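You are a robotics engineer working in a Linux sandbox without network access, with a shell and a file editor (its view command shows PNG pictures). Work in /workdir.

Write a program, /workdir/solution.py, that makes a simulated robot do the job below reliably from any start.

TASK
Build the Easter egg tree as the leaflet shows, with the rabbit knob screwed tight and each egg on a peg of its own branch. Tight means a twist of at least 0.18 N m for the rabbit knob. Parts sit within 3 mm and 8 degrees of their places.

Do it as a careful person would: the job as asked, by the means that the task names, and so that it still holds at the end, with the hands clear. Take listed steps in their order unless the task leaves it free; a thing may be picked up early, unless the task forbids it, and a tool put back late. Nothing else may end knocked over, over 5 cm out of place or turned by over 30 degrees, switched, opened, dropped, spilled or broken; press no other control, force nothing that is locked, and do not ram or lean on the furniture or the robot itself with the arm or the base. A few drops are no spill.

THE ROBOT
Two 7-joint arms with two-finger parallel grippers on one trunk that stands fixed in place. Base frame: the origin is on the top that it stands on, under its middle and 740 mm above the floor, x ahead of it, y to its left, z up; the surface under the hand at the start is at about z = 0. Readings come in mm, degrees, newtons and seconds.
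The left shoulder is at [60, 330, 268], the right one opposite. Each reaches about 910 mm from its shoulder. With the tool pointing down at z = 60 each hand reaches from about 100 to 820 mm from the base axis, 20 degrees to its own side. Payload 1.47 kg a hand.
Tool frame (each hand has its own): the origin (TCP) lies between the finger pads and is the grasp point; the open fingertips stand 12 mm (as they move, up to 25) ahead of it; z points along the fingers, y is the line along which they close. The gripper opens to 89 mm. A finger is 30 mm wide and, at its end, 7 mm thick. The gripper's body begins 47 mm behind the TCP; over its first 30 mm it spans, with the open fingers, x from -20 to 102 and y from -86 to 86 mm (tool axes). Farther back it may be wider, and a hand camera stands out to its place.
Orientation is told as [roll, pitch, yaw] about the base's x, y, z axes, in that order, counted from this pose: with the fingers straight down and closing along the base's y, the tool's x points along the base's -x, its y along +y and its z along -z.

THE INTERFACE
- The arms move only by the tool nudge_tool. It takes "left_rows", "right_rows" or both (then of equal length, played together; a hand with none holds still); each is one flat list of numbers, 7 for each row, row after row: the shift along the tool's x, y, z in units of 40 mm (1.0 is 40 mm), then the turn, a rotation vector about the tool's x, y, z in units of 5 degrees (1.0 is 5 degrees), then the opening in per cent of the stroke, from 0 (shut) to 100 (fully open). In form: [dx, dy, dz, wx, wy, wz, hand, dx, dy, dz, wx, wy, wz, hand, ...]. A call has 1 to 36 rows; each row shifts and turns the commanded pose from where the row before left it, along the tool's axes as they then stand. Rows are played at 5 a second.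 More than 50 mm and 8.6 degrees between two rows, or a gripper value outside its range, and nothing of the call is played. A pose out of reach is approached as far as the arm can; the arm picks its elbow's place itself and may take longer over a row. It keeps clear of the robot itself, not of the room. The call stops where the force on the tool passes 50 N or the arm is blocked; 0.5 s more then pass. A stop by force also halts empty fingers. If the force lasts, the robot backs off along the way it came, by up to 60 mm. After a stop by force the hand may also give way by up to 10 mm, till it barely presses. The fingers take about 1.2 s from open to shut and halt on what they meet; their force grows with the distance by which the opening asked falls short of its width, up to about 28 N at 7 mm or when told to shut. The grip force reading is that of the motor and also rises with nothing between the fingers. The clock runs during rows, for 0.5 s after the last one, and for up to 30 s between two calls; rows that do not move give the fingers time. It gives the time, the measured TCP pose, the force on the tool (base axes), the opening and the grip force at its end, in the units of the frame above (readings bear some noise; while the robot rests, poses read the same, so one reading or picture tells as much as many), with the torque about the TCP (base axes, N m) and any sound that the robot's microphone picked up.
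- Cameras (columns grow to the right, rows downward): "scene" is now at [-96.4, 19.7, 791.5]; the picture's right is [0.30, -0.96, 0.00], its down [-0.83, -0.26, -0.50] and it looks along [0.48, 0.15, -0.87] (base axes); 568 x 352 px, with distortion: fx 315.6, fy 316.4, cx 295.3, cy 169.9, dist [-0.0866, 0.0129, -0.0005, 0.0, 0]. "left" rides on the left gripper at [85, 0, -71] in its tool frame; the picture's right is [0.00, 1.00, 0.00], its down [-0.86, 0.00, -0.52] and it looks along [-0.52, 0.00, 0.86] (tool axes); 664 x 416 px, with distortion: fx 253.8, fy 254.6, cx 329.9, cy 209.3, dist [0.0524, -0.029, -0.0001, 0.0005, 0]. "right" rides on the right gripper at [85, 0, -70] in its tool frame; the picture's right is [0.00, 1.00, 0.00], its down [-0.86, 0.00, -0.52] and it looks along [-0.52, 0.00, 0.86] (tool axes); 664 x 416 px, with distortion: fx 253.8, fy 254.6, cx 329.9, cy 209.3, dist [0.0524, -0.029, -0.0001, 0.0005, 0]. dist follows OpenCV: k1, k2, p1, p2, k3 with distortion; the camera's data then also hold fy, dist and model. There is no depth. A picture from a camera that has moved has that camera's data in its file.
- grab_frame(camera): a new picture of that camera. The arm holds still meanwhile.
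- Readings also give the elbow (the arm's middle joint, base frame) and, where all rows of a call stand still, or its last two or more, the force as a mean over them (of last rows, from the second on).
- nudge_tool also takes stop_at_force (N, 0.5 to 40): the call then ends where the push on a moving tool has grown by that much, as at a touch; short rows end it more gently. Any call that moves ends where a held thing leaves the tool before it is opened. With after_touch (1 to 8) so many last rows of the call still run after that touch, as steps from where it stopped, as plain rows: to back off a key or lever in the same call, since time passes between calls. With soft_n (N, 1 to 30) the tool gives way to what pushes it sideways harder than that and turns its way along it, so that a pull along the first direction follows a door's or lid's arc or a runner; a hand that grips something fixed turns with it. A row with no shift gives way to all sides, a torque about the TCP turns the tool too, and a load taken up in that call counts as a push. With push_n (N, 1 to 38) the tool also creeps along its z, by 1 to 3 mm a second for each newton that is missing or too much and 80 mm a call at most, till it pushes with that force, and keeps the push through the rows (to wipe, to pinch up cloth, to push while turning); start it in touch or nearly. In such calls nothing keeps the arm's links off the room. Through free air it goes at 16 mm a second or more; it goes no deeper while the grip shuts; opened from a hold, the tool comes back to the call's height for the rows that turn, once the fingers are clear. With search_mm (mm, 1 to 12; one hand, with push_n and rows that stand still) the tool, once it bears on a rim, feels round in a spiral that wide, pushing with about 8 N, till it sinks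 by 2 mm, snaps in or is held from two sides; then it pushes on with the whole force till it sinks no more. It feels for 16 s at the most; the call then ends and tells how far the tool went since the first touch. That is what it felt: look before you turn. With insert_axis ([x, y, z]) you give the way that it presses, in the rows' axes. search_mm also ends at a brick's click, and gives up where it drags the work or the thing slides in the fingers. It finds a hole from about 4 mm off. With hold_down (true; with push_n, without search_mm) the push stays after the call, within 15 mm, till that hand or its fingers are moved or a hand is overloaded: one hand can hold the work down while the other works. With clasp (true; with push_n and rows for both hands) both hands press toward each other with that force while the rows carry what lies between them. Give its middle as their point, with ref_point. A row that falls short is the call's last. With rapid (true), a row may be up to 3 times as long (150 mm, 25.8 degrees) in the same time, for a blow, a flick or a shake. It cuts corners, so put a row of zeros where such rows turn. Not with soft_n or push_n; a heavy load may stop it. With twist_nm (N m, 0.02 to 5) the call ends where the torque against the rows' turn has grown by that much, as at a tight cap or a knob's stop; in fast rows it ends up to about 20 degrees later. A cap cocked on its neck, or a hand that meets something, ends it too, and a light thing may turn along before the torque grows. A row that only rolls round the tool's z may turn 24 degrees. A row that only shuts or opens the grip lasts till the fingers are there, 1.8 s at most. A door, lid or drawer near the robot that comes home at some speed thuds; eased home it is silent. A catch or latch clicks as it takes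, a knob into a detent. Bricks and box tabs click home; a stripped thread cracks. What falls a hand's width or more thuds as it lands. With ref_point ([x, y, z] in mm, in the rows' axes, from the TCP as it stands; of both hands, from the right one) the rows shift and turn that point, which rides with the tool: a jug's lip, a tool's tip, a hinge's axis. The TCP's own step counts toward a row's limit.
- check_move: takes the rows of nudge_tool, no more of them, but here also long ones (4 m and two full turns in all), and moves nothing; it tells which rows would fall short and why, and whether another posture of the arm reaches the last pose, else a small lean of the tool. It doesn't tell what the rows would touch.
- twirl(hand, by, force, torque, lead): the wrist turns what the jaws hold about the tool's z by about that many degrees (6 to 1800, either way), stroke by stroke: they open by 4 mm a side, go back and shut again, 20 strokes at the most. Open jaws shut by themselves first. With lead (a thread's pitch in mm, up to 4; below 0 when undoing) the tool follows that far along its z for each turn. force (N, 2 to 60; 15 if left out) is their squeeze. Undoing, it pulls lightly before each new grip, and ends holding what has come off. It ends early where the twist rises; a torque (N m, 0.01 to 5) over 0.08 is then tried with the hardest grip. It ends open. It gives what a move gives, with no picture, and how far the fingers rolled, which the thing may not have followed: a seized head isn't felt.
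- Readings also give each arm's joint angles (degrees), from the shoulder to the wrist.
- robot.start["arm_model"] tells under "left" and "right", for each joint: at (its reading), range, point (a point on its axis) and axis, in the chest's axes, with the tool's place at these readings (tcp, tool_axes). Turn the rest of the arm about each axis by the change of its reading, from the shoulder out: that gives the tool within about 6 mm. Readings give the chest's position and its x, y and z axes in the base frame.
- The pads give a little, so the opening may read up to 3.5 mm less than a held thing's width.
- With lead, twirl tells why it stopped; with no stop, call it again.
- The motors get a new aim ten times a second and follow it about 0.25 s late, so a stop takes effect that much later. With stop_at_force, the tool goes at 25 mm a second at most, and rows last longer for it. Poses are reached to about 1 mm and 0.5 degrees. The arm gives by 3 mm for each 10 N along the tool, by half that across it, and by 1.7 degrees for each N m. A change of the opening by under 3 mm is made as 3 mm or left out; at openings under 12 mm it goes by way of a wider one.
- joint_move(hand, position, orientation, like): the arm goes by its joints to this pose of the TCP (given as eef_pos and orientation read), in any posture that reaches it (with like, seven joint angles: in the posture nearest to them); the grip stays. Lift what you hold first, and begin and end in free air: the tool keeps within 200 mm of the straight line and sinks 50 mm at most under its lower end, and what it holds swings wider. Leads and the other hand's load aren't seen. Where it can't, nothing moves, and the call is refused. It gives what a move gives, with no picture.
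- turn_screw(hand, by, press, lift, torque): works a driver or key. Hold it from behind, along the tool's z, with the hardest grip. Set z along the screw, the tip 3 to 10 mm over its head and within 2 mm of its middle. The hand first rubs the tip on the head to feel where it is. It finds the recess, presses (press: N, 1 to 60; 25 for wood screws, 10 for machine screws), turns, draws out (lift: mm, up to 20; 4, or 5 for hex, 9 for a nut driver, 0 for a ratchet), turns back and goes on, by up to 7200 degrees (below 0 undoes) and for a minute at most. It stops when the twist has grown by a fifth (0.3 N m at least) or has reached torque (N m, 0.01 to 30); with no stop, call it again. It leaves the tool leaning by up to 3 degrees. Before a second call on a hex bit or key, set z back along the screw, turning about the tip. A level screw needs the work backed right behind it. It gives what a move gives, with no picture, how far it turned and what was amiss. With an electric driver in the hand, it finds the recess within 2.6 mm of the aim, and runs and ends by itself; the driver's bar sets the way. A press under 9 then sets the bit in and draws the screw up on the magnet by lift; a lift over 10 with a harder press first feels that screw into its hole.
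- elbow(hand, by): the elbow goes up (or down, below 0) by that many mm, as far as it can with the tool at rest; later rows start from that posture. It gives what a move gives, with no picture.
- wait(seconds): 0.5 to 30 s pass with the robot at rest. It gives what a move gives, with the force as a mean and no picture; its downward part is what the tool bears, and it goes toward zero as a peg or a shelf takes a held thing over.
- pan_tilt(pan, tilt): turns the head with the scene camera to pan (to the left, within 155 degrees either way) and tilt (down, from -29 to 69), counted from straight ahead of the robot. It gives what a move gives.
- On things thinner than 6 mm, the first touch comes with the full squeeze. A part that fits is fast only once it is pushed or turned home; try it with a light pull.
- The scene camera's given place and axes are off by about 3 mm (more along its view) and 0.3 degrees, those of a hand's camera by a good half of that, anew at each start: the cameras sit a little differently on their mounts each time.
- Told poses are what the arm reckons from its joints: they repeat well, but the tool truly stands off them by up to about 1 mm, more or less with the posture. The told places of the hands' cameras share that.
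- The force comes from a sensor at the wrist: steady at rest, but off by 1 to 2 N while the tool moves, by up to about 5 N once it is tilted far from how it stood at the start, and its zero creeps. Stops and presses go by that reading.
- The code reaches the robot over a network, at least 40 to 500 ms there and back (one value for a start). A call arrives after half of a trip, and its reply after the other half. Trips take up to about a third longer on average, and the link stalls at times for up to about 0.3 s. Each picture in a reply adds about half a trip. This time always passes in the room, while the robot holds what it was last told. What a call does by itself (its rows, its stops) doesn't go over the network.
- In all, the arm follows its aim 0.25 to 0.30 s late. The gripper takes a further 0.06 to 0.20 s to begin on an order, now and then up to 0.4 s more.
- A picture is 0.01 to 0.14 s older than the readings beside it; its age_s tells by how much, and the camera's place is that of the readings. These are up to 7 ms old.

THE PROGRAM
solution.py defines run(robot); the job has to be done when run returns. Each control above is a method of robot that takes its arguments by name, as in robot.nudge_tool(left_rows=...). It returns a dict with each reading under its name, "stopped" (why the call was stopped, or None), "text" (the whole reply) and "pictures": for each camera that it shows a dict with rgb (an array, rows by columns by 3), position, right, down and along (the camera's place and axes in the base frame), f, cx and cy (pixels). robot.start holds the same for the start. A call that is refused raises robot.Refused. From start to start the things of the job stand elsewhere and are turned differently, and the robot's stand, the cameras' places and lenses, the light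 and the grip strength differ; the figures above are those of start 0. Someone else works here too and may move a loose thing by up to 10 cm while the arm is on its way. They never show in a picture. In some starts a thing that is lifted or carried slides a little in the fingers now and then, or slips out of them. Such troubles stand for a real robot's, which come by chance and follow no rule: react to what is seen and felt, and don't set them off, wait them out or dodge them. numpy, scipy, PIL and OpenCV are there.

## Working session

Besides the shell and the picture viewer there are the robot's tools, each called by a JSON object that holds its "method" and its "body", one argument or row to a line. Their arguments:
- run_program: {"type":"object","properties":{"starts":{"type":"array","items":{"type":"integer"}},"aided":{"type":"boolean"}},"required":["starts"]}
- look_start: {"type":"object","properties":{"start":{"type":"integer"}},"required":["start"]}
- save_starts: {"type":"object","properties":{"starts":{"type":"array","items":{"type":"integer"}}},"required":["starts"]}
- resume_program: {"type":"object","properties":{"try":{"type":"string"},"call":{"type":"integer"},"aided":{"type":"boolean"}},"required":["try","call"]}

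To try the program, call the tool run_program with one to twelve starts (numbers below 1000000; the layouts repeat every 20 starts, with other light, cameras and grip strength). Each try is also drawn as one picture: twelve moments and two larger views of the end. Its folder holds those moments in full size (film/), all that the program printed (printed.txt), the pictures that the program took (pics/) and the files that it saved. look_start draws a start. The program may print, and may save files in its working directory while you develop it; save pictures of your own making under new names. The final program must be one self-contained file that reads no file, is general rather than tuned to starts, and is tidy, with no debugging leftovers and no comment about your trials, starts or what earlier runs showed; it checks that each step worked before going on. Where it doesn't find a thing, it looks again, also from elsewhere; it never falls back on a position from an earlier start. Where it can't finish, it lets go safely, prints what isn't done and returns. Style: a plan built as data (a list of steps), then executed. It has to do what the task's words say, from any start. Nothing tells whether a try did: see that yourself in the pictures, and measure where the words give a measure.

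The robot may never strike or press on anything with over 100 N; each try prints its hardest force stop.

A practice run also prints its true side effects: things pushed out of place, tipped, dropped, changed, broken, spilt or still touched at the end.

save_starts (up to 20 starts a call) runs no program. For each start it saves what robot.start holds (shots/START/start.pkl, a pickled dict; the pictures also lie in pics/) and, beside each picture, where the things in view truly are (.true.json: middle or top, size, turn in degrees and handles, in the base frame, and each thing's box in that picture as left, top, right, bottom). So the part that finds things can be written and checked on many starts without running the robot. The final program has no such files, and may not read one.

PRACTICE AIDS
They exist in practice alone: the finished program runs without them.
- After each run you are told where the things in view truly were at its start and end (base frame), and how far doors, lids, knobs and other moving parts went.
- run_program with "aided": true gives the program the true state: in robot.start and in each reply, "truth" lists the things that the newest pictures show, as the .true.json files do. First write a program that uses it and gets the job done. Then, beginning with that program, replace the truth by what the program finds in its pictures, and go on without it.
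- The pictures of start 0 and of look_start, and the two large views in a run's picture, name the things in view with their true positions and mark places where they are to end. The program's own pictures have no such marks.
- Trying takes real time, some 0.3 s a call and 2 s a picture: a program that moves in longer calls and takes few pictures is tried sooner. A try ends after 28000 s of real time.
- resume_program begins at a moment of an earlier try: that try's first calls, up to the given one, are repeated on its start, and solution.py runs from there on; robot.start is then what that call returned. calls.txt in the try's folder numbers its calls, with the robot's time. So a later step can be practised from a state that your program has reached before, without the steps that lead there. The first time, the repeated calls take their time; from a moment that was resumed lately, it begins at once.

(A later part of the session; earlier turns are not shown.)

```bash
cd /workdir/dev; ls; wc -l p*.py; cat p0_head.py p1_geom.py p2_parts.py p3_view.py p4_hand.py
```

```text
_r.py
base.py
build.sh
debug.py
det3.txt
det4.txt
det5.txt
det_new.txt
det_old.txt
e1.py
e2.py
e3.py
e4.py
e5.py
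e6.py
e7.py
e8.py
e9.py
ed.py
eggs.pkl
lg.sh
lib.py
m.py
mo.py
old1
old2
old3
old4
p0_head.py
p1_geom.py
p2_parts.py
p3_view.py
p4_hand.py
p5_arm.py
p6_find.py
p7_robot.py
p8_plan.py
p90_cell.py
p91_job.py
pl.sh
plan_a.txt
plan_all.txt
plan_b.txt
r.py
reg0.txt
reg1.txt
res.sh
t_arm.py
t_bias.py
t_bias2.py
t_cal.py
t_cal2.py
t_col.py
t_col2.py
t_det.py
t_det2.py
t_dim.py
t_dim2.py
t_dim3.py
t_egg.py
t_egg2.py
t_egg3.py
t_egg4.py
t_egg5.py
t_ex.py
t_fing.py
t_fing2.py
t_fit.py
t_foot.py
t_half.py
t_id.py
t_id2.py
t_k.py
t_k2.py
t_k3.py
t_kin.py
t_kn.py
t_leaf.py
t_load.py
t_load2.py
t_map.py
t_mv.py
t_plan.py
t_pole.py
t_reg.py
t_rel.py
t_show.py
t_slide.py
t_st.py
t_up.py
t_why.py
t_x.py
tools.py
vt.py
why.py
    19 p0_head.py
   115 p1_geom.py
   115 p2_parts.py
   261 p3_view.py
    62 p4_hand.py
   148 p5_arm.py
   288 p6_find.py
   152 p7_robot.py
   363 p8_plan.py
   248 p90_cell.py
   252 p91_job.py
  2023 total
"""Builds the Easter egg tree: threads the branches and beads on the post, screws the
rabbit knob on and sets the eggs on their pegs.

Lengths are in mm, angles in degrees, forces in N. A pose is a 4 x 4 matrix in the base
frame. A part's own frame lies in the middle of its underside, with z up.
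"""
import contextlib
import copy
import functools
import itertools
import math
from collections import Counter, namedtuple

import cv2
import numpy as np
from scipy.ndimage import gaussian_filter1d
from scipy.spatial.distance import cdist
from scipy.spatial.transform import Rotation

# ---------------------------------------------------------------- geometry

X, Y, Z = np.eye(3)
DOWN = np.diag([-1.0, 1.0, -1.0])


def pose(position=(0, 0, 0), axes=None):
    T = np.eye(4)
    T[:3, 3] = position
    if axes is not None:
        T[:3, :3] = axes
    return T


def turn(vector):
    """The rotation matrix of a rotation vector in degrees."""
    return Rotation.from_rotvec(np.asarray(vector, float), degrees=True).as_matrix()


def nearest_rotation(matrix):
    u, _, vt = np.linalg.svd(np.asarray(matrix, float))
    return u @ vt


def turn_between(a, b):
    """The rotation vector, in base axes, that takes the axes of pose a to those of pose b."""
    return Rotation.from_matrix(b[:3, :3] @ a[:3, :3].T).as_rotvec(degrees=True)


def separation(a, b):
    """How far apart two poses are, a degree counting as a millimetre."""
    return float(np.linalg.norm(np.r_[a[:3, 3] - b[:3, 3], turn_between(a, b)]))


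def shifted(T, by):
    return pose(T[:3, 3] + by, T[:3, :3])


def inverse(T):
    return pose(-T[:3, :3].T @ T[:3, 3], T[:3, :3].T)


def apply(T, points):
    return np.asarray(points, float) @ T[:3, :3].T + T[:3, 3]


def unit(v):
    return v / np.maximum(np.linalg.norm(v, axis=-1, keepdims=True), 1e-9)


def angle(a, b):
    return math.degrees(math.acos(np.clip(unit(a) @ unit(b), -1, 1)))


def heading(v):
    return math.degrees(math.atan2(v[1], v[0]))


def wrapped(degrees):
    return (degrees + 180) % 360 - 180


def spun(degrees, position=(0, 0, 0)):
    return pose(position, turn((0, 0, degrees)))


def flat_distance(a, b):
    return float(np.linalg.norm(a[:2, 3] - b[:2, 3]))


def lathe(profile, at=(0, 0)):
    """Points on a body of revolution, from (radius, height) pairs."""
    a = np.linspace(0, 2 * math.pi, 48, endpoint=False)
    return np.concatenate([np.c_[at[0] + r * np.cos(a), at[1] + r * np.sin(a), np.full(48, z)]
                           for r, z in profile])


def slab(half_x, half_y, heights, corner=0.0):
    """Points on the rims of a rectangular slab with rounded corners."""
    a = np.radians(np.linspace(0, 90, 5))
    quarter = np.r_[np.c_[half_x - corner + corner * np.cos(a), half_y - corner + corner * np.sin(a)],
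                    [(x, half_y) for x in np.arange(0, half_x - corner, 12)],
                    [(half_x, y) for y in np.arange(0, half_y - corner, 12)]]
    rim = np.concatenate([quarter * s for s in ((1, 1), (-1, 1), (-1, -1), (1, -1))])
    return np.concatenate([np.c_[rim, np.full(len(rim), z)] for z in heights])


def box(low, high):
    """A box as (pose of its middle, half sizes)."""
    low, high = np.asarray(low, float), np.asarray(high, float)
    return pose((low + high) / 2), np.abs(high - low) / 2


def moved_boxes(T, boxes):
    return [(T @ middle, half) for middle, half in boxes]


def moved_balls(T, balls):
    return np.c_[apply(T, balls[:, :3]), balls[:, 3]]


def corners(boxes):
    signs = np.array(list(itertools.product((-1, 1), repeat=3)))
    return np.array([apply(middle, signs * half) for middle, half in boxes])


def box_gaps(points, boxes):
    """The distance of each point from each box, below 0 inside it; the boxes make the first axis."""
    frames = np.array([middle for middle, _ in boxes], np.float32)
    halves = np.array([half for _, half in boxes], np.float32)[:, None]
    beyond = np.abs((points.reshape(-1, 3).astype(np.float32) - frames[:, None, :3, 3]) @ frames[:, :3, :3]) - halves
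    gaps = np.linalg.norm(np.maximum(beyond, 0), axis=-1) + np.minimum(beyond.max(-1), 0)
    return gaps.reshape(len(boxes), *points.shape[:-1])


# ---------------------------------------------------------------- the parts

# A convex piece of a part, whose outline can be looked for. Pieces with a tone are
# searched from afar by their colour, which reaches `depth` inward from the outline;
# sharp ones are then measured by their edges. The outline counts only `above` a height.
# A painted piece is a light ring round the part, of which only the near side shows.
Piece = namedtuple("Piece", "points tone sharp depth above painted", defaults=(None, True, 6.0, -1.0, False))
# Boxes and balls (x, y, z, radius) both fill the part; `width` is where it is gripped,
# and spins are the turns that leave it the same.
Shape = namedtuple("Shape", "family tone width middle height spins pieces boxes balls")

BRANCH_THICKNESS, PEG_TOP, BEAD_HEIGHT = 14.0, 25.0, 34.0
PLATE_TOP, COLLAR_TOP, POST_TOP, STUD_TOP = 25.0, 40.0, 197.0, 209.0
BRANCH_LENGTHS = {"longest branch": 260.0, "long branch": 218.0, "short branch": 170.0,
                  "shortest branch": 130.0}
EGG_COLOURS = ("pink", "blue", "yellow", "purple")
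EGG_PROFILE = [(11.0, 0), (13.9, 3), (16.3, 7), (18.2, 12), (19.1, 17), (19.2, 22), (18.45, 27), (17.1, 32),
               (15.0, 37), (12.2, 42), (8.7, 46), (4.55, 48.7), (0.0, 50)]
EGG_STRIPES = [(19.2, 17.2), (18.8, 25.25)]
KNOB_PROFILE = [(12.7, 0), (15.9, 4), (15.9, 21), (11.0, 30)]
ALL_ROUND = range(0, 360, 15)


def peg_reach(kind):
    return BRANCH_LENGTHS[kind] / 2 - 15.0


def peg_piece(x):
    return Piece(lathe([(2.9, BRANCH_THICKNESS), (2.9, PEG_TOP - 1.2), (1.9, PEG_TOP - 0.2)], (x, 0)))


def branch_shape(kind):
    half, reach = BRANCH_LENGTHS[kind] / 2, peg_reach(kind)
    pieces = [Piece(slab(half, 14, (0, BRANCH_THICKNESS), 6), "green", False, 12),
              Piece(slab(half - 0.2, 13.9, (BRANCH_THICKNESS,), 6)), Piece(slab(7.45, 7.45, (BRANCH_THICKNESS,))),
              peg_piece(reach), peg_piece(-reach)]
    balls = [(x, y, 7, 8) for x in np.linspace(7 - half, half - 7, int(half / 5)) for y in (-6.5, 6.5)]
    balls += [(x, 0, PEG_TOP - 4, 4.5) for x in (-reach, reach)]
    return Shape("branch", "green", 28.0, 7.0, PEG_TOP, (0, 180), pieces,
                 [box((-half, -14, 0), (half, 14, BRANCH_THICKNESS))], np.array(balls))


def egg_shape(colour):
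    boxes = [box((-12, -12, 0), (12, 12, 47)), box((-16.5, -16.5, 7), (16.5, 16.5, 35))]
    pieces = [Piece(lathe(EGG_PROFILE), colour, True, 15, above=19),
              Piece(lathe([(18.6, 26.6)]), colour, False, 15, painted=True),
              *(Piece(lathe([stripe]), painted=True) for stripe in EGG_STRIPES)]
    return Shape("egg", colour, 38.0, 22.0, 50.0, ALL_ROUND, pieces, boxes,
                 np.array([(0, 0, 19.5, 19.5), (0, 0, 35, 15)]))


def bead_shape():
    pieces = [Piece(lathe([(16.1, 0), (17, 0.9), (17, BEAD_HEIGHT - 0.9)]), "wood", True, 5),
              Piece(lathe([(11.15, BEAD_HEIGHT)]))]
    balls = [(x, y, z, 10) for x in (-5.5, 5.5) for y in (-5.5, 5.5) for z in (7, 17, 27)]
    return Shape("bead", "wood", 33.0, 17.0, BEAD_HEIGHT, ALL_ROUND, pieces,
                 [box((-15, -15, 0), (15, 15, BEAD_HEIGHT))], np.array(balls))


def knob_shape():
    return Shape("knob", "white", 32.0, 14.0, 59.0, ALL_ROUND, [Piece(lathe(KNOB_PROFILE), "white", True, 12)],
                 [box((-14, -14, 0), (14, 14, 30)), box((-10, -10, 30), (10, 10, 59))],
                 np.array([(0, 0, 14, 17), (0, 0, 36, 11), (0, 0, 48, 13)]))


def foot_shape():
    post = np.r_[slab(6.9, 6.9, np.arange(COLLAR_TOP, POST_TOP - 6, 12)), slab(6.9, 6.9, (POST_TOP - 3,)),
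                 slab(4, 4, (POST_TOP,))]
    pieces = [Piece(slab(95, 65, (0, PLATE_TOP), 1), "white", False, 30), Piece(slab(94.7, 64.7, (PLATE_TOP,), 1)),
              Piece(post), Piece(lathe([(2.8, POST_TOP), (2.8, STUD_TOP - 1), (2, STUD_TOP)]))]
    balls = [(x, y, 12, 14) for x in np.linspace(-84, 84, 11) for y in np.linspace(-54, 54, 8)]
    balls += [(0, 0, 22, 19)] + [(0, 0, z, 9) for z in np.linspace(44, POST_TOP - 6, 19)] + [(0, 0, STUD_TOP - 4, 4)]
    boxes = [box((-95, -65, 0), (95, 65, PLATE_TOP)), box((-18, -18, PLATE_TOP), (18, 18, COLLAR_TOP)),
             box((-7, -7, COLLAR_TOP), (7, 7, POST_TOP - 2)), box((-2.5, -2.5, POST_TOP), (2.5, 2.5, STUD_TOP))]
    return Shape("foot", "white", 14.0, 12.0, STUD_TOP, (0, 180), pieces, boxes, np.array(balls))


# A part's place on the tree. `height` counts from the table, or from the branch that the part
# stands `on`, at one `end` or in the middle; `turn` is a branch's direction from the foot's long side.
Place = namedtuple("Place", "kind height turn on end", defaults=(0, None, 0))


def tip_height(place):
    """How far above its place a part meets the tip of its stud or peg."""
    return (PEG_TOP if place.on else STUD_TOP) - place.height


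SHAPES = {**{kind: branch_shape(kind) for kind in BRANCH_LENGTHS},
          **{colour + " egg": egg_shape(colour) for colour in EGG_COLOURS},
          "bead": bead_shape(), "rabbit knob": knob_shape(), "foot": foot_shape()}


class Thing:
    """One part, with its pose; `distance` is how far off the camera was that measured it."""

    def __init__(self, kind, where, distance=0.0, shape=None):
        self.kind, self.shape, self.pose, self.distance = kind, shape or SHAPES[kind], where, distance

    @property
    def middle(self):
        return apply(self.pose, (0, 0, self.shape.middle))

    @property
    def upright(self):
        return self.pose[2, 2] > 0.9

    @property
    def boxes(self):
        return moved_boxes(self.pose, self.shape.boxes)

    @property
    def balls(self):
        return moved_balls(self.pose, self.shape.balls)


# ---------------------------------------------------------------- pictures

# Colours as (log red/green, log blue/green), counted from the table's colour.
TONES = {"table": (0.0, 0.0), "white": (-0.165, 0.09), "wood": (0.0, -0.16), "green": (-0.37, -0.17),
         "pink": (0.27, 0.29), "blue": (-0.56, 0.39), "yellow": (-0.05, -0.78), "purple": (0.06, 0.59)}
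# White takes on the table's brown in the shade. A colour's depth is counted from white.
SHADED_WHITE = (-0.10, -0.02)
DEPTHS = {"white": (0.1, 1.0), "table": (0.8, 1.3), "wood": (0.75, 1.7)}


class View:
    """A picture with its camera's pose, and the boxes that may hide things in it."""

    def __init__(self, picture):
        self.camera = pose(picture["position"], nearest_rotation([picture[k] for k in ("right", "down", "along")]).T)
        self.focal = np.array([picture["f"], picture.get("fy", picture["f"])], float)
        self.centre = np.array([picture["cx"], picture["cy"]], float)
        self.lens = np.array(picture.get("dist", np.zeros(5)), float)
        self.rgb = np.asarray(picture["rgb"], np.float32)
        self.smooth = cv2.GaussianBlur(self.rgb, (0, 0), 0.6)
        logs = np.log(cv2.GaussianBlur(self.rgb, (0, 0), 0.9) + 4)
        self.chroma = logs[..., [0, 2]] - logs[..., [1]]
        self.light = logs[..., 1]
        self.size = np.array(self.rgb.shape[1::-1])
        self.table_tone, self.screens, self.maps = None, [], {}

    @property
    def eye(self):
        return self.camera[:3, 3]

    def seen_from(self, frame):
        """The same view, with all poses counted from that frame."""
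        other = copy.copy(self)
        other.camera = inverse(frame) @ self.camera
        other.screens = moved_boxes(inverse(frame), self.screens)
        return other

    def local(self, points):
        return (np.asarray(points, float) - self.eye) @ self.camera[:3, :3]

    def pixels_per_mm(self, point):
        return self.focal[0] / np.linalg.norm(point - self.eye)

    def project(self, points):
        c = self.local(points)
        x, y = np.moveaxis(c[..., :2] / np.maximum(c[..., 2:], 1e-3), -1, 0)
        k1, k2, p1, p2, k3 = self.lens
        r2 = np.minimum(x * x + y * y, 3.0)
        gain = 1 + r2 * (k1 + r2 * (k2 + r2 * k3))
        bent = np.stack([x * gain + 2 * p1 * x * y + p2 * (r2 + 2 * x * x),
                         y * gain + p1 * (r2 + 2 * y * y) + 2 * p2 * x * y], -1)
        return bent * self.focal + self.centre

    def rays(self, pixels):
        plain = ((np.asarray(pixels, float) - self.centre) / self.focal).reshape(-1, 1, 2)
        straight = cv2.undistortPoints(plain, np.eye(3), self.lens).reshape(-1, 2)
        return unit(np.c_[straight, np.ones(len(straight))] @ self.camera[:3, :3].T)

    def on_level(self, pixels, height):
        """Where the rays through these pixels meet a level plane."""
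        rays = self.rays(pixels)
        return self.eye + rays * (height - self.eye[2]) / np.minimum(rays[:, 2:], -1e-3)

    def shows(self, points, boxes=(), margin=3):
        """Which of the points lie in the picture with no box before them."""
        pixels = self.project(points)
        clear = ((pixels >= margin) & (pixels <= self.size - 1 - margin)).all(1) & (self.local(points)[:, 2] > 15)
        boxes = [*self.screens, *boxes]
        if boxes and clear.any():
            clear[clear] = ~crosses(points[clear], self.eye, boxes)
        return clear

    def tone(self, name):
        """How surely each pixel has that colour, from 0 to 1."""
        if not self.maps:
            self.maps.update(classify(self.chroma - self.table_tone, self.light))
        return self.maps[name]

    def sample(self, image, pixels, mode=cv2.INTER_LINEAR):
        pixels = pixels.astype(np.float32)
        grid = pixels if pixels.ndim == 3 else pixels[None]
        values = cv2.remap(image, grid[..., 0], grid[..., 1], mode, borderMode=cv2.BORDER_REPLICATE)
        return values if pixels.ndim == 3 else values[0]


def local_cast(chroma, light):
    """How far shade or sheen shifts the table's colour round each pixel."""
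    browner = -unit(np.array(TONES["white"]))
    along, across = chroma @ browner, chroma @ (browner[::-1] * (1, -1))
    table = (along > -0.08) & (along < 0.13) & (np.abs(across) < 0.07) & (light > 3.2)
    stack = np.dstack([chroma * table[..., None], table]).astype(np.float32)
    stack = cv2.GaussianBlur(stack, (0, 0), 12) + 0.2 * cv2.blur(stack, (121, 121))
    return stack[..., :2] / (stack[..., 2:] + 0.03)


def classify(chroma, light):
    """Soft maps of the colours. Each colour may be paler or deeper than its entry in TONES."""
    white = np.array(TONES["white"], np.float32)
    offset = (chroma - local_cast(chroma, light) - white).astype(np.float32)
    misses = {}
    for name, tone in TONES.items():
        axis = np.array(SHADED_WHITE if name == "white" else tone, np.float32) - white
        share = np.clip(offset @ axis / (axis @ axis), *DEPTHS.get(name, (0.65, 1.8)))
        misses[name] = np.linalg.norm(offset - share[..., None] * axis, axis=-1)
    least = np.min(list(misses.values()), axis=0)
    odds = {name: np.exp((least - miss) / 0.012) for name, miss in misses.items()}
    scale = np.clip((light - 2.9) / 0.4, 0, 1) / sum(odds.values())
    return {name: (value * scale).astype(np.float32) for name, value in odds.items()}


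def crosses(points, eye, boxes):
    """Whether the line from each point to the eye runs through any of the boxes."""
    frames = np.array([middle for middle, _ in boxes])
    halves = np.array([half for _, half in boxes])[:, None]
    start = (points - frames[:, None, :3, 3]) @ frames[:, :3, :3]
    way = (eye - frames[:, None, :3, 3]) @ frames[:, :3, :3] - start
    way = np.where(np.abs(way) < 1e-6, 1e-6, way)
    a, b = (-halves - start) / way, (halves - start) / way
    enter = np.maximum(np.minimum(a, b).max(-1), 0)
    leave = np.minimum(np.maximum(a, b).min(-1), 1)
    return ((leave - enter) * np.linalg.norm(way, axis=-1) > 0.5).any(0)


# ---------------------------------------------------------------- fitting a shape to its edges

Match = namedtuple("Match", "points pixels normals weights reach")
# `support` is the share of the `count` visible outline points that lie on an edge.
Fit = namedtuple("Fit", "pose support count")


def outline(view, points):
    """Points some three pixels apart on the outline of a convex piece, with its outward normals."""
    local = view.local(points)
    ahead = local[:, 2] > 15
    if ahead.sum() < 3:
        return np.zeros((0, 3)), np.zeros((0, 2))
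    points, local = points[ahead], local[ahead]
    hull = cv2.convexHull((1000 * local[:, :2] / local[:, 2:]).astype(np.float32), returnPoints=False).ravel()
    hull = np.r_[hull, hull[0]]
    run = np.r_[0, np.cumsum(np.linalg.norm(np.diff(unit(local[hull]), axis=0), axis=1))]
    marks = np.arange(0.5, max(8, run[-1] * view.focal[0] / 3), 1.0)
    marks *= run[-1] / (marks[-1] + 0.5)
    side = np.clip(np.searchsorted(run, marks) - 1, 0, len(hull) - 2)
    a, b = points[hull[side]], points[hull[side + 1]]
    on_line = a + (b - a) * ((marks - run[side]) / np.maximum(run[side + 1] - run[side], 1e-9))[:, None]
    along = unit(view.project(on_line + 0.01 * (b - a)) - view.project(on_line))
    return on_line, np.c_[along[:, 1], -along[:, 0]]


def colour_edges(view, pixels, normals, image, reach, inward):
    """Along each normal, the place where the colour ends."""
    steps = np.arange(-min(reach, inward), reach + 0.1, 0.5)
    profile = view.sample(image, pixels[:, None] + steps[:, None] * normals[:, None]) - 0.5
    total = np.cumsum(profile, axis=1)
    best = total.argmax(1)
    inside = total.max(1) - np.minimum(total.min(1, where=np.arange(len(steps)) <= best[:, None], initial=0), 0)
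    outside = total.max(1) - total[:, -1]
    return steps[best] + 0.25, np.clip(np.maximum(np.minimum(inside, 2 * outside + 0.3), 0.3 * outside / len(steps)), 0, 1)


def sharp_edges(view, pixels, normals, reach, stripe=0.0):
    """Along each normal, the nearest strong change of colour, or the middle of a light stripe of that width."""
    span = max(1, round(2 * stripe))
    steps = np.arange(-reach - (span + 1) / 2, reach + (span + 1) / 2 + 0.1, 0.5)
    line = pixels[:, None] + steps[:, None] * normals[:, None]
    across = (normals[:, ::-1] * (1, -1))[:, None]
    profile = sum(view.sample(view.smooth, line + k * across, cv2.INTER_CUBIC) for k in (-1, 0, 1)) / 3
    if stripe:
        pale = gaussian_filter1d(profile.min(-1), span / 4, axis=1)
        slope = pale[:, span:-span] - (pale[:, 2 * span:] + pale[:, :-2 * span]) / 2
    else:
        slope = np.linalg.norm(profile[:, 2:] - profile[:, :-2], axis=-1)
    before, here, after = slope[:, :-2], slope[:, 1:-1], slope[:, 2:]
    places = steps[span + 1:-span - 1]
    merit = np.where((here >= before) & (here > after), here, 0) * np.exp(-0.5 * (places / reach) ** 2)
    pick = np.arange(len(pixels)), merit.argmax(1)
    fine = 0.25 * (before[pick] - after[pick]) / np.minimum(before[pick] - 2 * here[pick] + after[pick], -1e-6)
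    return places[pick[1]] + np.clip(fine, -0.25, 0.25), np.clip((merit[pick] - 3) / 12, 0, 1)


def visible_outline(view, T, piece, boxes):
    """The visible points of a piece's outline, their normals, and their share of the whole outline."""
    points, normals = outline(view, apply(T, piece.points))
    own, eye = apply(inverse(T), points), apply(inverse(T), view.eye)
    counts = (unit(own * (1, 1, 0)) * unit(eye - own)).sum(1) > 0.3 if piece.painted else own[:, 2] > piece.above
    shown = view.shows(points, boxes)
    keep = counts & shown
    return points[keep], normals[keep], shown.mean() if keep.any() else 0.0


def match_piece(view, T, piece, boxes, reach, by_colour):
    """The edges within `reach` mm of a piece's outline."""
    points, normals, share = visible_outline(view, T, piece, boxes)
    if not share:
        return None
    pixels, scale = view.project(points), view.pixels_per_mm(points.mean(0))
    if piece.painted and scale < 1:
        return None
    reach = float(np.clip(round(2 * reach * scale) / 2, 1.5, 25))
    if by_colour:
        offsets, weights = colour_edges(view, pixels, normals, view.tone(piece.tone), reach, max(2, piece.depth * scale))
    else:
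        offsets, weights = sharp_edges(view, pixels, normals, reach, 1.8 * scale * piece.painted)
    return Match(apply(inverse(T), points), pixels + offsets[:, None] * normals, normals, weights, reach)


def settle(view, T, start, matches, sigma, pivot):
    """Moves pose T onto the matched edges; sigma is how far it may stray from start (3 shifts, 3 turns)."""
    own, pixels, normals, weights = (np.concatenate([m[k] for m in matches]) for k in range(4))
    scale = np.concatenate([np.full(len(m.weights), max(0.35, m.reach / 4)) for m in matches])
    for _ in range(4):
        middle, points = apply(T, pivot), apply(T, own)
        local = view.local(points)
        pull = normals * view.focal / local[:, 2:]
        pull = np.c_[pull, -(pull * local[:, :2]).sum(1) / local[:, 2]] @ view.camera[:3, :3].T
        rows = np.c_[pull, np.radians(np.cross(points - middle, pull))] * sigma
        misses = ((pixels - view.project(points)) * normals).sum(1)
        trust = weights / (1 + (misses / scale) ** 2) / (2 * scale) ** 2
        strayed = np.r_[middle - apply(start, pivot), turn_between(start, T)] / np.maximum(sigma, 1e-3)
        step = sigma * np.linalg.solve(rows.T @ (rows * trust[:, None]) + np.eye(6),
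                                       rows.T @ (trust * misses) - strayed * (sigma > 0))
        T = pose(middle + step[:3], turn(step[3:])) @ pose(-middle) @ T
    return Fit(T, float(np.mean((weights > 0.15) & (np.abs(misses) < 0.9))), len(misses))


def fit(view, T, shape, sigma, other_boxes=(), reach=2.5):
    """The pose within about `reach` mm of T at which the shape's outlines lie on the edges in the view."""
    result = Fit(T, 0.0, 0)
    stages = [(r, True) for r in (20, 10, 4) if r <= reach] + [(2.5, False), (1.2, False), (0.6, False)]
    own_boxes = [] if shape.spins is ALL_ROUND else [(middle, half - 0.8) for middle, half in shape.boxes]
    for stage, by_colour in stages:
        boxes = [*other_boxes, *moved_boxes(result.pose, own_boxes)]
        matches = [match_piece(view, result.pose, piece, boxes, stage, by_colour)
                   for piece in shape.pieces if (piece.tone if by_colour else piece.sharp)]
        matches = [m for m in matches if m is not None]
        if matches:
            result = settle(view, result.pose, T, matches, np.asarray(sigma, float), (0, 0, shape.middle))
    return result


def best_fit(fits, least=0.55):
    """The best of some fits, which are made one by one, the likeliest first; None if none is good."""
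    best = None
    for found in fits:
        if found.count >= 25 and found.support > (best.support + 0.03 if best else least):
            best = found
            if best.support > 0.77:
                break
    return best


def colour_match(view, T, shape, other_boxes=()):
    """How much of the shape's colour lies just inside its outline, how much more than outside, and the share in view."""
    points, normals, share = visible_outline(view, T, shape.pieces[0], other_boxes)
    if not share:
        return 0.0, 0.0, 0.0
    pixels, step = view.project(points), normals * (1.2 + 2.5 * view.pixels_per_mm(points.mean(0)))
    inside, outside = (float(view.sample(view.tone(shape.tone), pixels + k * step).mean()) for k in (-1, 1))
    return inside, inside - outside, share


# ---------------------------------------------------------------- the gripper

FULL_OPENING = 88.8
CAMERA_PLACE = (85.0, 0.0, -71.0)


def fingertip(opening):
    """How far the fingertips stand ahead of the TCP; they swing on 55 mm links."""
    return 12 + 55 * (math.sqrt(1 - (0.645 - (FULL_OPENING - opening) / 110) ** 2) - 0.764)


def finger_boxes(opening, margin=0.0):
    """Fingers and their links, in the tool's frame."""
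    half, tip = opening / 2, fingertip(opening)
    spans = [((-15, half, tip - 40), (15, half + 7, tip)), ((-12, half, tip - 42), (12, half + 12.5, tip - 8)),
             ((-13, min(half - 3, 14), -50), (13, half + 16, tip - 36 - 0.09 * opening)),
             ((-8, half, -62 - 0.25 * opening), (8, min(half + 50, 87), tip - 50 - 0.05 * opening))]
    boxes = [box(np.multiply(low, (1, side, 1)), np.multiply(high, (1, side, 1)))
             for low, high in spans for side in (-1, 1)]
    return [(middle, half_size + margin) for middle, half_size in boxes]


BODY_BOXES = [box((-21, -52, -62), (21, 52, -47)), box((-26, -52, -90), (26, 52, -62)),
              box((-38, -50, -190), (38, 50, -90)), box((-57, -16, -113), (-30, 16, -79))]
CAMERA_BOXES = [(pose((93, 0, -82), turn((0, -31, 0))), np.array([14.0, 15.0, 13.0])),
                (pose((60, 0, -104), turn((0, -31, 0))), np.array([30.0, 6.0, 6.0]))]
HAND_BALLS = np.array([(0, 0, -15, 75), (0, 0, -100, 75), (85, 0, -85, 50)])

# Straight edges of the fully open finger that stand out against the room, as the hand's camera sees them.
FINGER_EDGES = [((-13.74, 44.4, -12.0), (-13.74, 44.4, 9.0)), ((-12.0, 44.4, 10.53), (11.0, 44.4, 10.53)),
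                ((15.62, 52.02, 10.5), (15.62, 52.02, 5.0)), ((15.62, 46.7, 10.53), (15.62, 50.0, 10.53)),
                ((15.62, 52.75, -2.0), (15.62, 52.75, -20.0))]


def match_fingers(view, T, opening, reach):
    """The dark-to-light steps near the edges of the open fingers, with the tool at pose T."""
    points, normals = [], []
    for side, (a, b) in itertools.product((-1, 1), FINGER_EDGES):
        line = (np.linspace(a, b, 4 + int(math.dist(a, b) / 2)) + (0, (opening - FULL_OPENING) / 2, 0)) * (1, side, 1)
        ends = view.project(apply(T, [line[0], line[-1], (0, 47 * side, 2)]))
        normal = unit(ends[1] - ends[0])[::-1] * (1, -1)
        points.append(line)
        normals.append(np.tile(normal * np.sign(normal @ (ends[0] - ends[2])), (len(line), 1)))
    points, normals = np.concatenate(points), np.concatenate(normals)
    pixels = view.project(apply(T, points))
    if reach > 3:
        dark = np.median(view.sample(view.light, view.project(apply(T, [(x, y, 0) for x in (-6, 0, 6) for y in (-44, 44)]))))
        offsets, weights = colour_edges(view, pixels, normals, np.clip((dark + 0.75 - view.light) / 0.6, 0, 1), reach, 9)
    else:
        offsets, weights = sharp_edges(view, pixels, normals, reach)
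    return Match(points, pixels + offsets[:, None] * normals, normals, weights, reach)


def calibrate(view, tool, opening):
    """The true pose of a hand's camera in the tool's frame, found from the open fingers."""
    sigma = np.array([1.3, 1.3, 1.3, 0.12, 0.12, 0.12])
    found, pivot = Fit(tool, 0.0, 0), apply(inverse(tool), view.eye)
    for reach in (12, 8, 5, 2.5, 1.5, 1.5):
        found = settle(view, found.pose, tool, [match_fingers(view, found.pose, opening, reach)], sigma, pivot)
    return inverse(found.pose) @ view.camera
```

```bash
cd /workdir/dev; cat p91_job.py
```

```text
# ---------------------------------------------------------------- the job

# A step that is not `needed` is left out if it does not succeed.
Step = namedtuple("Step", "action place needed", defaults=(None, True))

PLAN = [
    Step("survey"),
    Step("site_foot", needed=False),
    Step("make_room", needed=False),
    Step("thread", Place("longest branch", 40)),
    Step("thread", Place("bead", 54)),
    Step("thread", Place("long branch", 88, turn=90)),
    Step("thread", Place("bead", 102)),
    Step("thread", Place("short branch", 136)),
    Step("thread", Place("bead", 150)),
    Step("thread", Place("shortest branch", 184, turn=90)),
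    Step("screw_on", Place("rabbit knob", BRANCH_THICKNESS, on="shortest branch")),
    *(Step("peg", Place(colour + " egg", BRANCH_THICKNESS, on=branch, end=end))
      for colour, branch in zip(EGG_COLOURS, BRANCH_LENGTHS) for end in (1, -1)),
    Step("inspect"),
]

MOST_SETBACKS, MOST_SHIFTS = 8, 6
SEATED = 7.0
SIDESTEPS = ((1.5, 0), (-1.5, 0), (0, 1.5), (0, -1.5), (3, 0), (-3, 0))
# The knob is wound on till it is snug, and then tightened under a push that keeps the foot from turning along.
SNUG, TIGHT, STEADYING_PUSH = 0.07, 0.27, 7
STROKE, MOST_STROKES, THREAD_LENGTH = 140, 22, 4 * 360


def describe(step):
    return " ".join([step.action.replace("_", " "), *([step.place.kind] if step.place else [])])


class Builder(Workplace):
    """Carries out a plan; each action is the method of that name."""

    def __init__(self, robot, plan):
        super().__init__(robot)
        self.plan, self.done = plan, set()
        self.surveys = self.wound = 0

    def open_places(self):
        return [step.place for step in self.plan if step.place and step.place not in self.table.built]

    def missing(self):
        """Whether a part that is still needed has not been found."""
        lacking = Counter(place.kind for place in self.open_places()) - Counter(thing.kind for thing in self.table.loose)
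        return bool(lacking) or self.table.foot is None

    def in_place(self, place, view):
        """How well a view shows a part at its place, as a Sighting."""
        part = self.table.built.get(place) or Thing(place.kind, self.table.target(place))
        boxes = self.table.boxes(but=part)
        found = best_fit(fit(view, shifted(part.pose, height * Z), part.shape, (0.8, 0.8, 3, 0.5, 0.5, 2), boxes)
                         for height in (0, 3, 6)) or Fit(part.pose, 0.0, 0)
        return Sighting(Thing(part.kind, found.pose), found.support, *colour_match(view, found.pose, part.shape, boxes))

    def confirm(self, place, view):
        """Takes a part off the list of built ones if a view shows its place empty."""
        seen = self.in_place(place, view)
        if seen.share > 0.4 and seen.colour < 0.2 and (place.end or not seen.support):
            del self.table.built[place]
            self.done = {step for step in self.done if step.place != place}
            raise Trouble(f"the {place.kind} is not at its place")

    def line_up(self, hand, place):
        """Measures the held part and its place from one picture; gives the tool's pose with the part seated."""
        view = self.look(hand)
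        self.measure_place(place, view)
        if not self.measure_load(hand, view):
            raise Trouble(f"the {place.kind} cannot be made out between the fingers")
        seat = hand.holding_at(self.table.target(place))
        boxes = hand_boxes(hand.load.shape.width + FINGER_ROOM)
        if self.planner.obstacles(hand).gaps(rising(seat, tip_height(place)), boxes).min() < -1:
            raise Trouble(f"the {place.kind} has slid too far between the fingers")
        return seat

    def slide_down(self, hand, seat, mouth, force):
        """Lowers the part, slowly at the mouth of its hole, stepping aside where it catches; tells whether it got home."""
        legs = [(mouth + 3, 3), (max(mouth - 9, 4), 1.2), (4, 5), (-0.5, 1.1)]
        sidesteps, goal = iter(SIDESTEPS), seat
        for _ in range(len(SIDESTEPS) + 1):
            free, height = hand.force, hand.tool[2, 3] - seat[2, 3]
            hand.feel([(shifted(goal, h * Z), stride) for h, stride in legs if h < height], force)
            height, push = hand.tool[2, 3] - seat[2, 3], (hand.force - free) * (1, 1, 0)
            if height < SEATED:
                return True
            if np.linalg.norm(push) > 0.8:
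                aside = (hand.tool - seat)[:3, 3] * (1, 1, 0) + unit(push) * min(1.2, np.linalg.norm(push))
            else:
                aside = apply(spun(facing_of(seat)), (*next(sidesteps, (0, 0)), 0))
            goal = shifted(seat, aside)
            hand.go(shifted(hand.aim, 3 * Z), shifted(goal, (height + 4) * Z), stride=3)
        return False

    def bring_home(self, place, mouth, forces):
        """Fetches a part, lowers it onto its post or peg and lets go; gives the hand and where it held the part."""
        tip = tip_height(place)
        hand = self.fetch(place.kind, self.table.target(place), tip + HOVER)
        for _ in range(2):
            seat = self.line_up(hand, place)
            hand.go(shifted(seat, (tip + HOVER - 4) * Z), stride=8)
            hand.feel([(shifted(seat, (tip + 5) * Z), 4)] * 2, 4)
            lever = flat_distance(seat, self.table.target(place))
            if self.slide_down(hand, seat, mouth, float(np.clip(300 / max(lever, 1), *forces))):
                self.table.add(place)
                return hand, hand.let_go().pose
            hand.go(shifted(seat, (tip + HOVER) * Z), stride=15)
        raise Trouble(f"the {place.kind} does not go down to its place")

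    def leave(self, hand, place):
        """Draws the open hand up and checks that the part stays."""
        hand.lift(tip_height(place) + HOVER + 15)
        self.confirm(place, self.look(hand))

    def put_on(self, place, mouth, forces):
        if place not in self.table.built:
            self.leave(self.bring_home(place, mouth, forces)[0], place)

    def return_to(self, place):
        """Lowers a hand round a part that stands on the tree; gives the hand and the part's pose."""
        part = self.table.built[place]
        move = self.planner.best_move(part, fitting_grasps(part.kind), [part.pose], HOVER)
        if move is None:
            raise Trouble(f"no hand can reach the {part.kind}")
        rise = self.approach(move)
        view = self.look(move.hand)
        self.measure_place(place, view)
        part.pose = self.table.target(place)
        self.confirm(place, view)
        offset = part.pose[:3, 3] - (move.pick @ inverse(move.grasp))[:3, 3]
        self.close_in(move.hand, part, shifted(move.pick, offset + 3 * Z), rise)
        return move.hand, part.pose

    def wind(self, hand, axis, height):
        """Turns the knob stroke by stroke, with the wrist in the middle of its range; tells whether it became tight."""
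        ready = hand.chain.from_polar(*hand.chain.polar(axis)[:2], height, STROKE / 2, 0)
        for _ in range(MOST_STROKES):
            hand.go(ready)
            self.wound += STROKE
            if hand.twirl(STROKE, SNUG):
                hand.go(ready)
                if hand.twist(STROKE, TIGHT, STEADYING_PUSH):
                    return True
        return False

    # ---- the actions

    def survey(self, _=None):
        """Looks from one place after another until all parts are found."""
        if self.table is None:
            self.find_table()
        self.table.observe(self.overview())
        views, self.surveys = self.viewpoints((0, 12, -12)[self.surveys % 3]), self.surveys + 1
        while self.missing() and (view := next(views, None)):
            self.table.observe(view)
        if self.missing():
            self.table.ghosts.clear()
        if self.table.foot is None:
            raise Trouble("the foot is not in sight")

    def site_foot(self, _):
        move = self.planner.foot_move()
        if move:
            self.shift_foot(move)

    def make_room(self, _):
        for _ in range(MOST_SHIFTS):
            move = next(filter(None, map(self.planner.shift_move, self.planner.in_the_way(self.open_places()))), None)
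            if move is None:
                return
            self.shift(move)

    def thread(self, place):
        self.put_on(place, POST_TOP - place.height, (4, 7))

    def peg(self, place):
        self.put_on(place, tip_height(place), (3, 3))

    def screw_on(self, place):
        if place in self.table.built:
            hand, axis = self.return_to(place)
        else:
            (hand, axis), self.wound = self.bring_home(place, tip_height(place), (3, 3)), 0
        tight = self.wind(hand, axis, (self.table.target(place) @ fitting_grasps(place.kind)[0].pose)[2, 3] + 3)
        self.leave(hand, place)
        if not tight or self.wound < THREAD_LENGTH:
            raise Trouble(f"the {place.kind} does not go tight on its seat")

    def inspect(self, _):
        view = self.overview()
        for place in [place for place in self.table.built if place.end]:
            self.confirm(place, view)

    # ---- getting through the plan

    def recover(self, step):
        """Gets the hand free and empty after a setback, and looks at everything anew."""
        if self.move:
            hand, place = self.move.hand, step.place
            self.withdraw(hand)
            view = self.look(hand)
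            if place and place not in self.table.built and not hand.load:
                seen = self.in_place(place, view)
                if seen.share > 0.4 and seen.support > 0.6 and seen.contrast > 0.4:
                    self.table.add(place)
            self.table.observe(view)
            if hand.load:
                self.set_aside(hand)
            self.planner.failed.append(self.move)
            self.move = None
        self.survey()

    def carry_out(self):
        """Takes the steps in their order, each again after a setback; gives those that are not done."""
        setbacks, upset = Counter(), False
        while (to_do := [step for step in self.plan if step not in self.done]) and setbacks[to_do[0]] <= MOST_SETBACKS:
            step = to_do[0]
            try:
                if upset:
                    self.recover(step)
                else:
                    if step.needed or setbacks[step] < MOST_SETBACKS / 2:
                        getattr(self, step.action)(step.place)
                        print("Done:", describe(step))
                    self.done.add(step)
                    self.move = None
                upset = False
            except Trouble as trouble:
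                print(f"Setback in step '{describe(step)}': {trouble}")
                setbacks[step] += 1
                upset = True
        return to_do

    def stand_back(self):
        """Sets down what is still held, straight down if there is no better way, and takes the hands away."""
        for hand, action in itertools.product(self.hands if self.table else (), ("set_aside", "lower", "park")):
            try:
                if action == "park" or hand.load:
                    self.withdraw(hand)
                    getattr(self, action)(hand)
            except Trouble as trouble:
                print("While standing back:", trouble)


def run(robot):
    builder = Builder(robot, PLAN)
    not_done = builder.carry_out()
    if not_done:
        builder.stand_back()
        print("Not done:", "; ".join(describe(step) for step in not_done))
```

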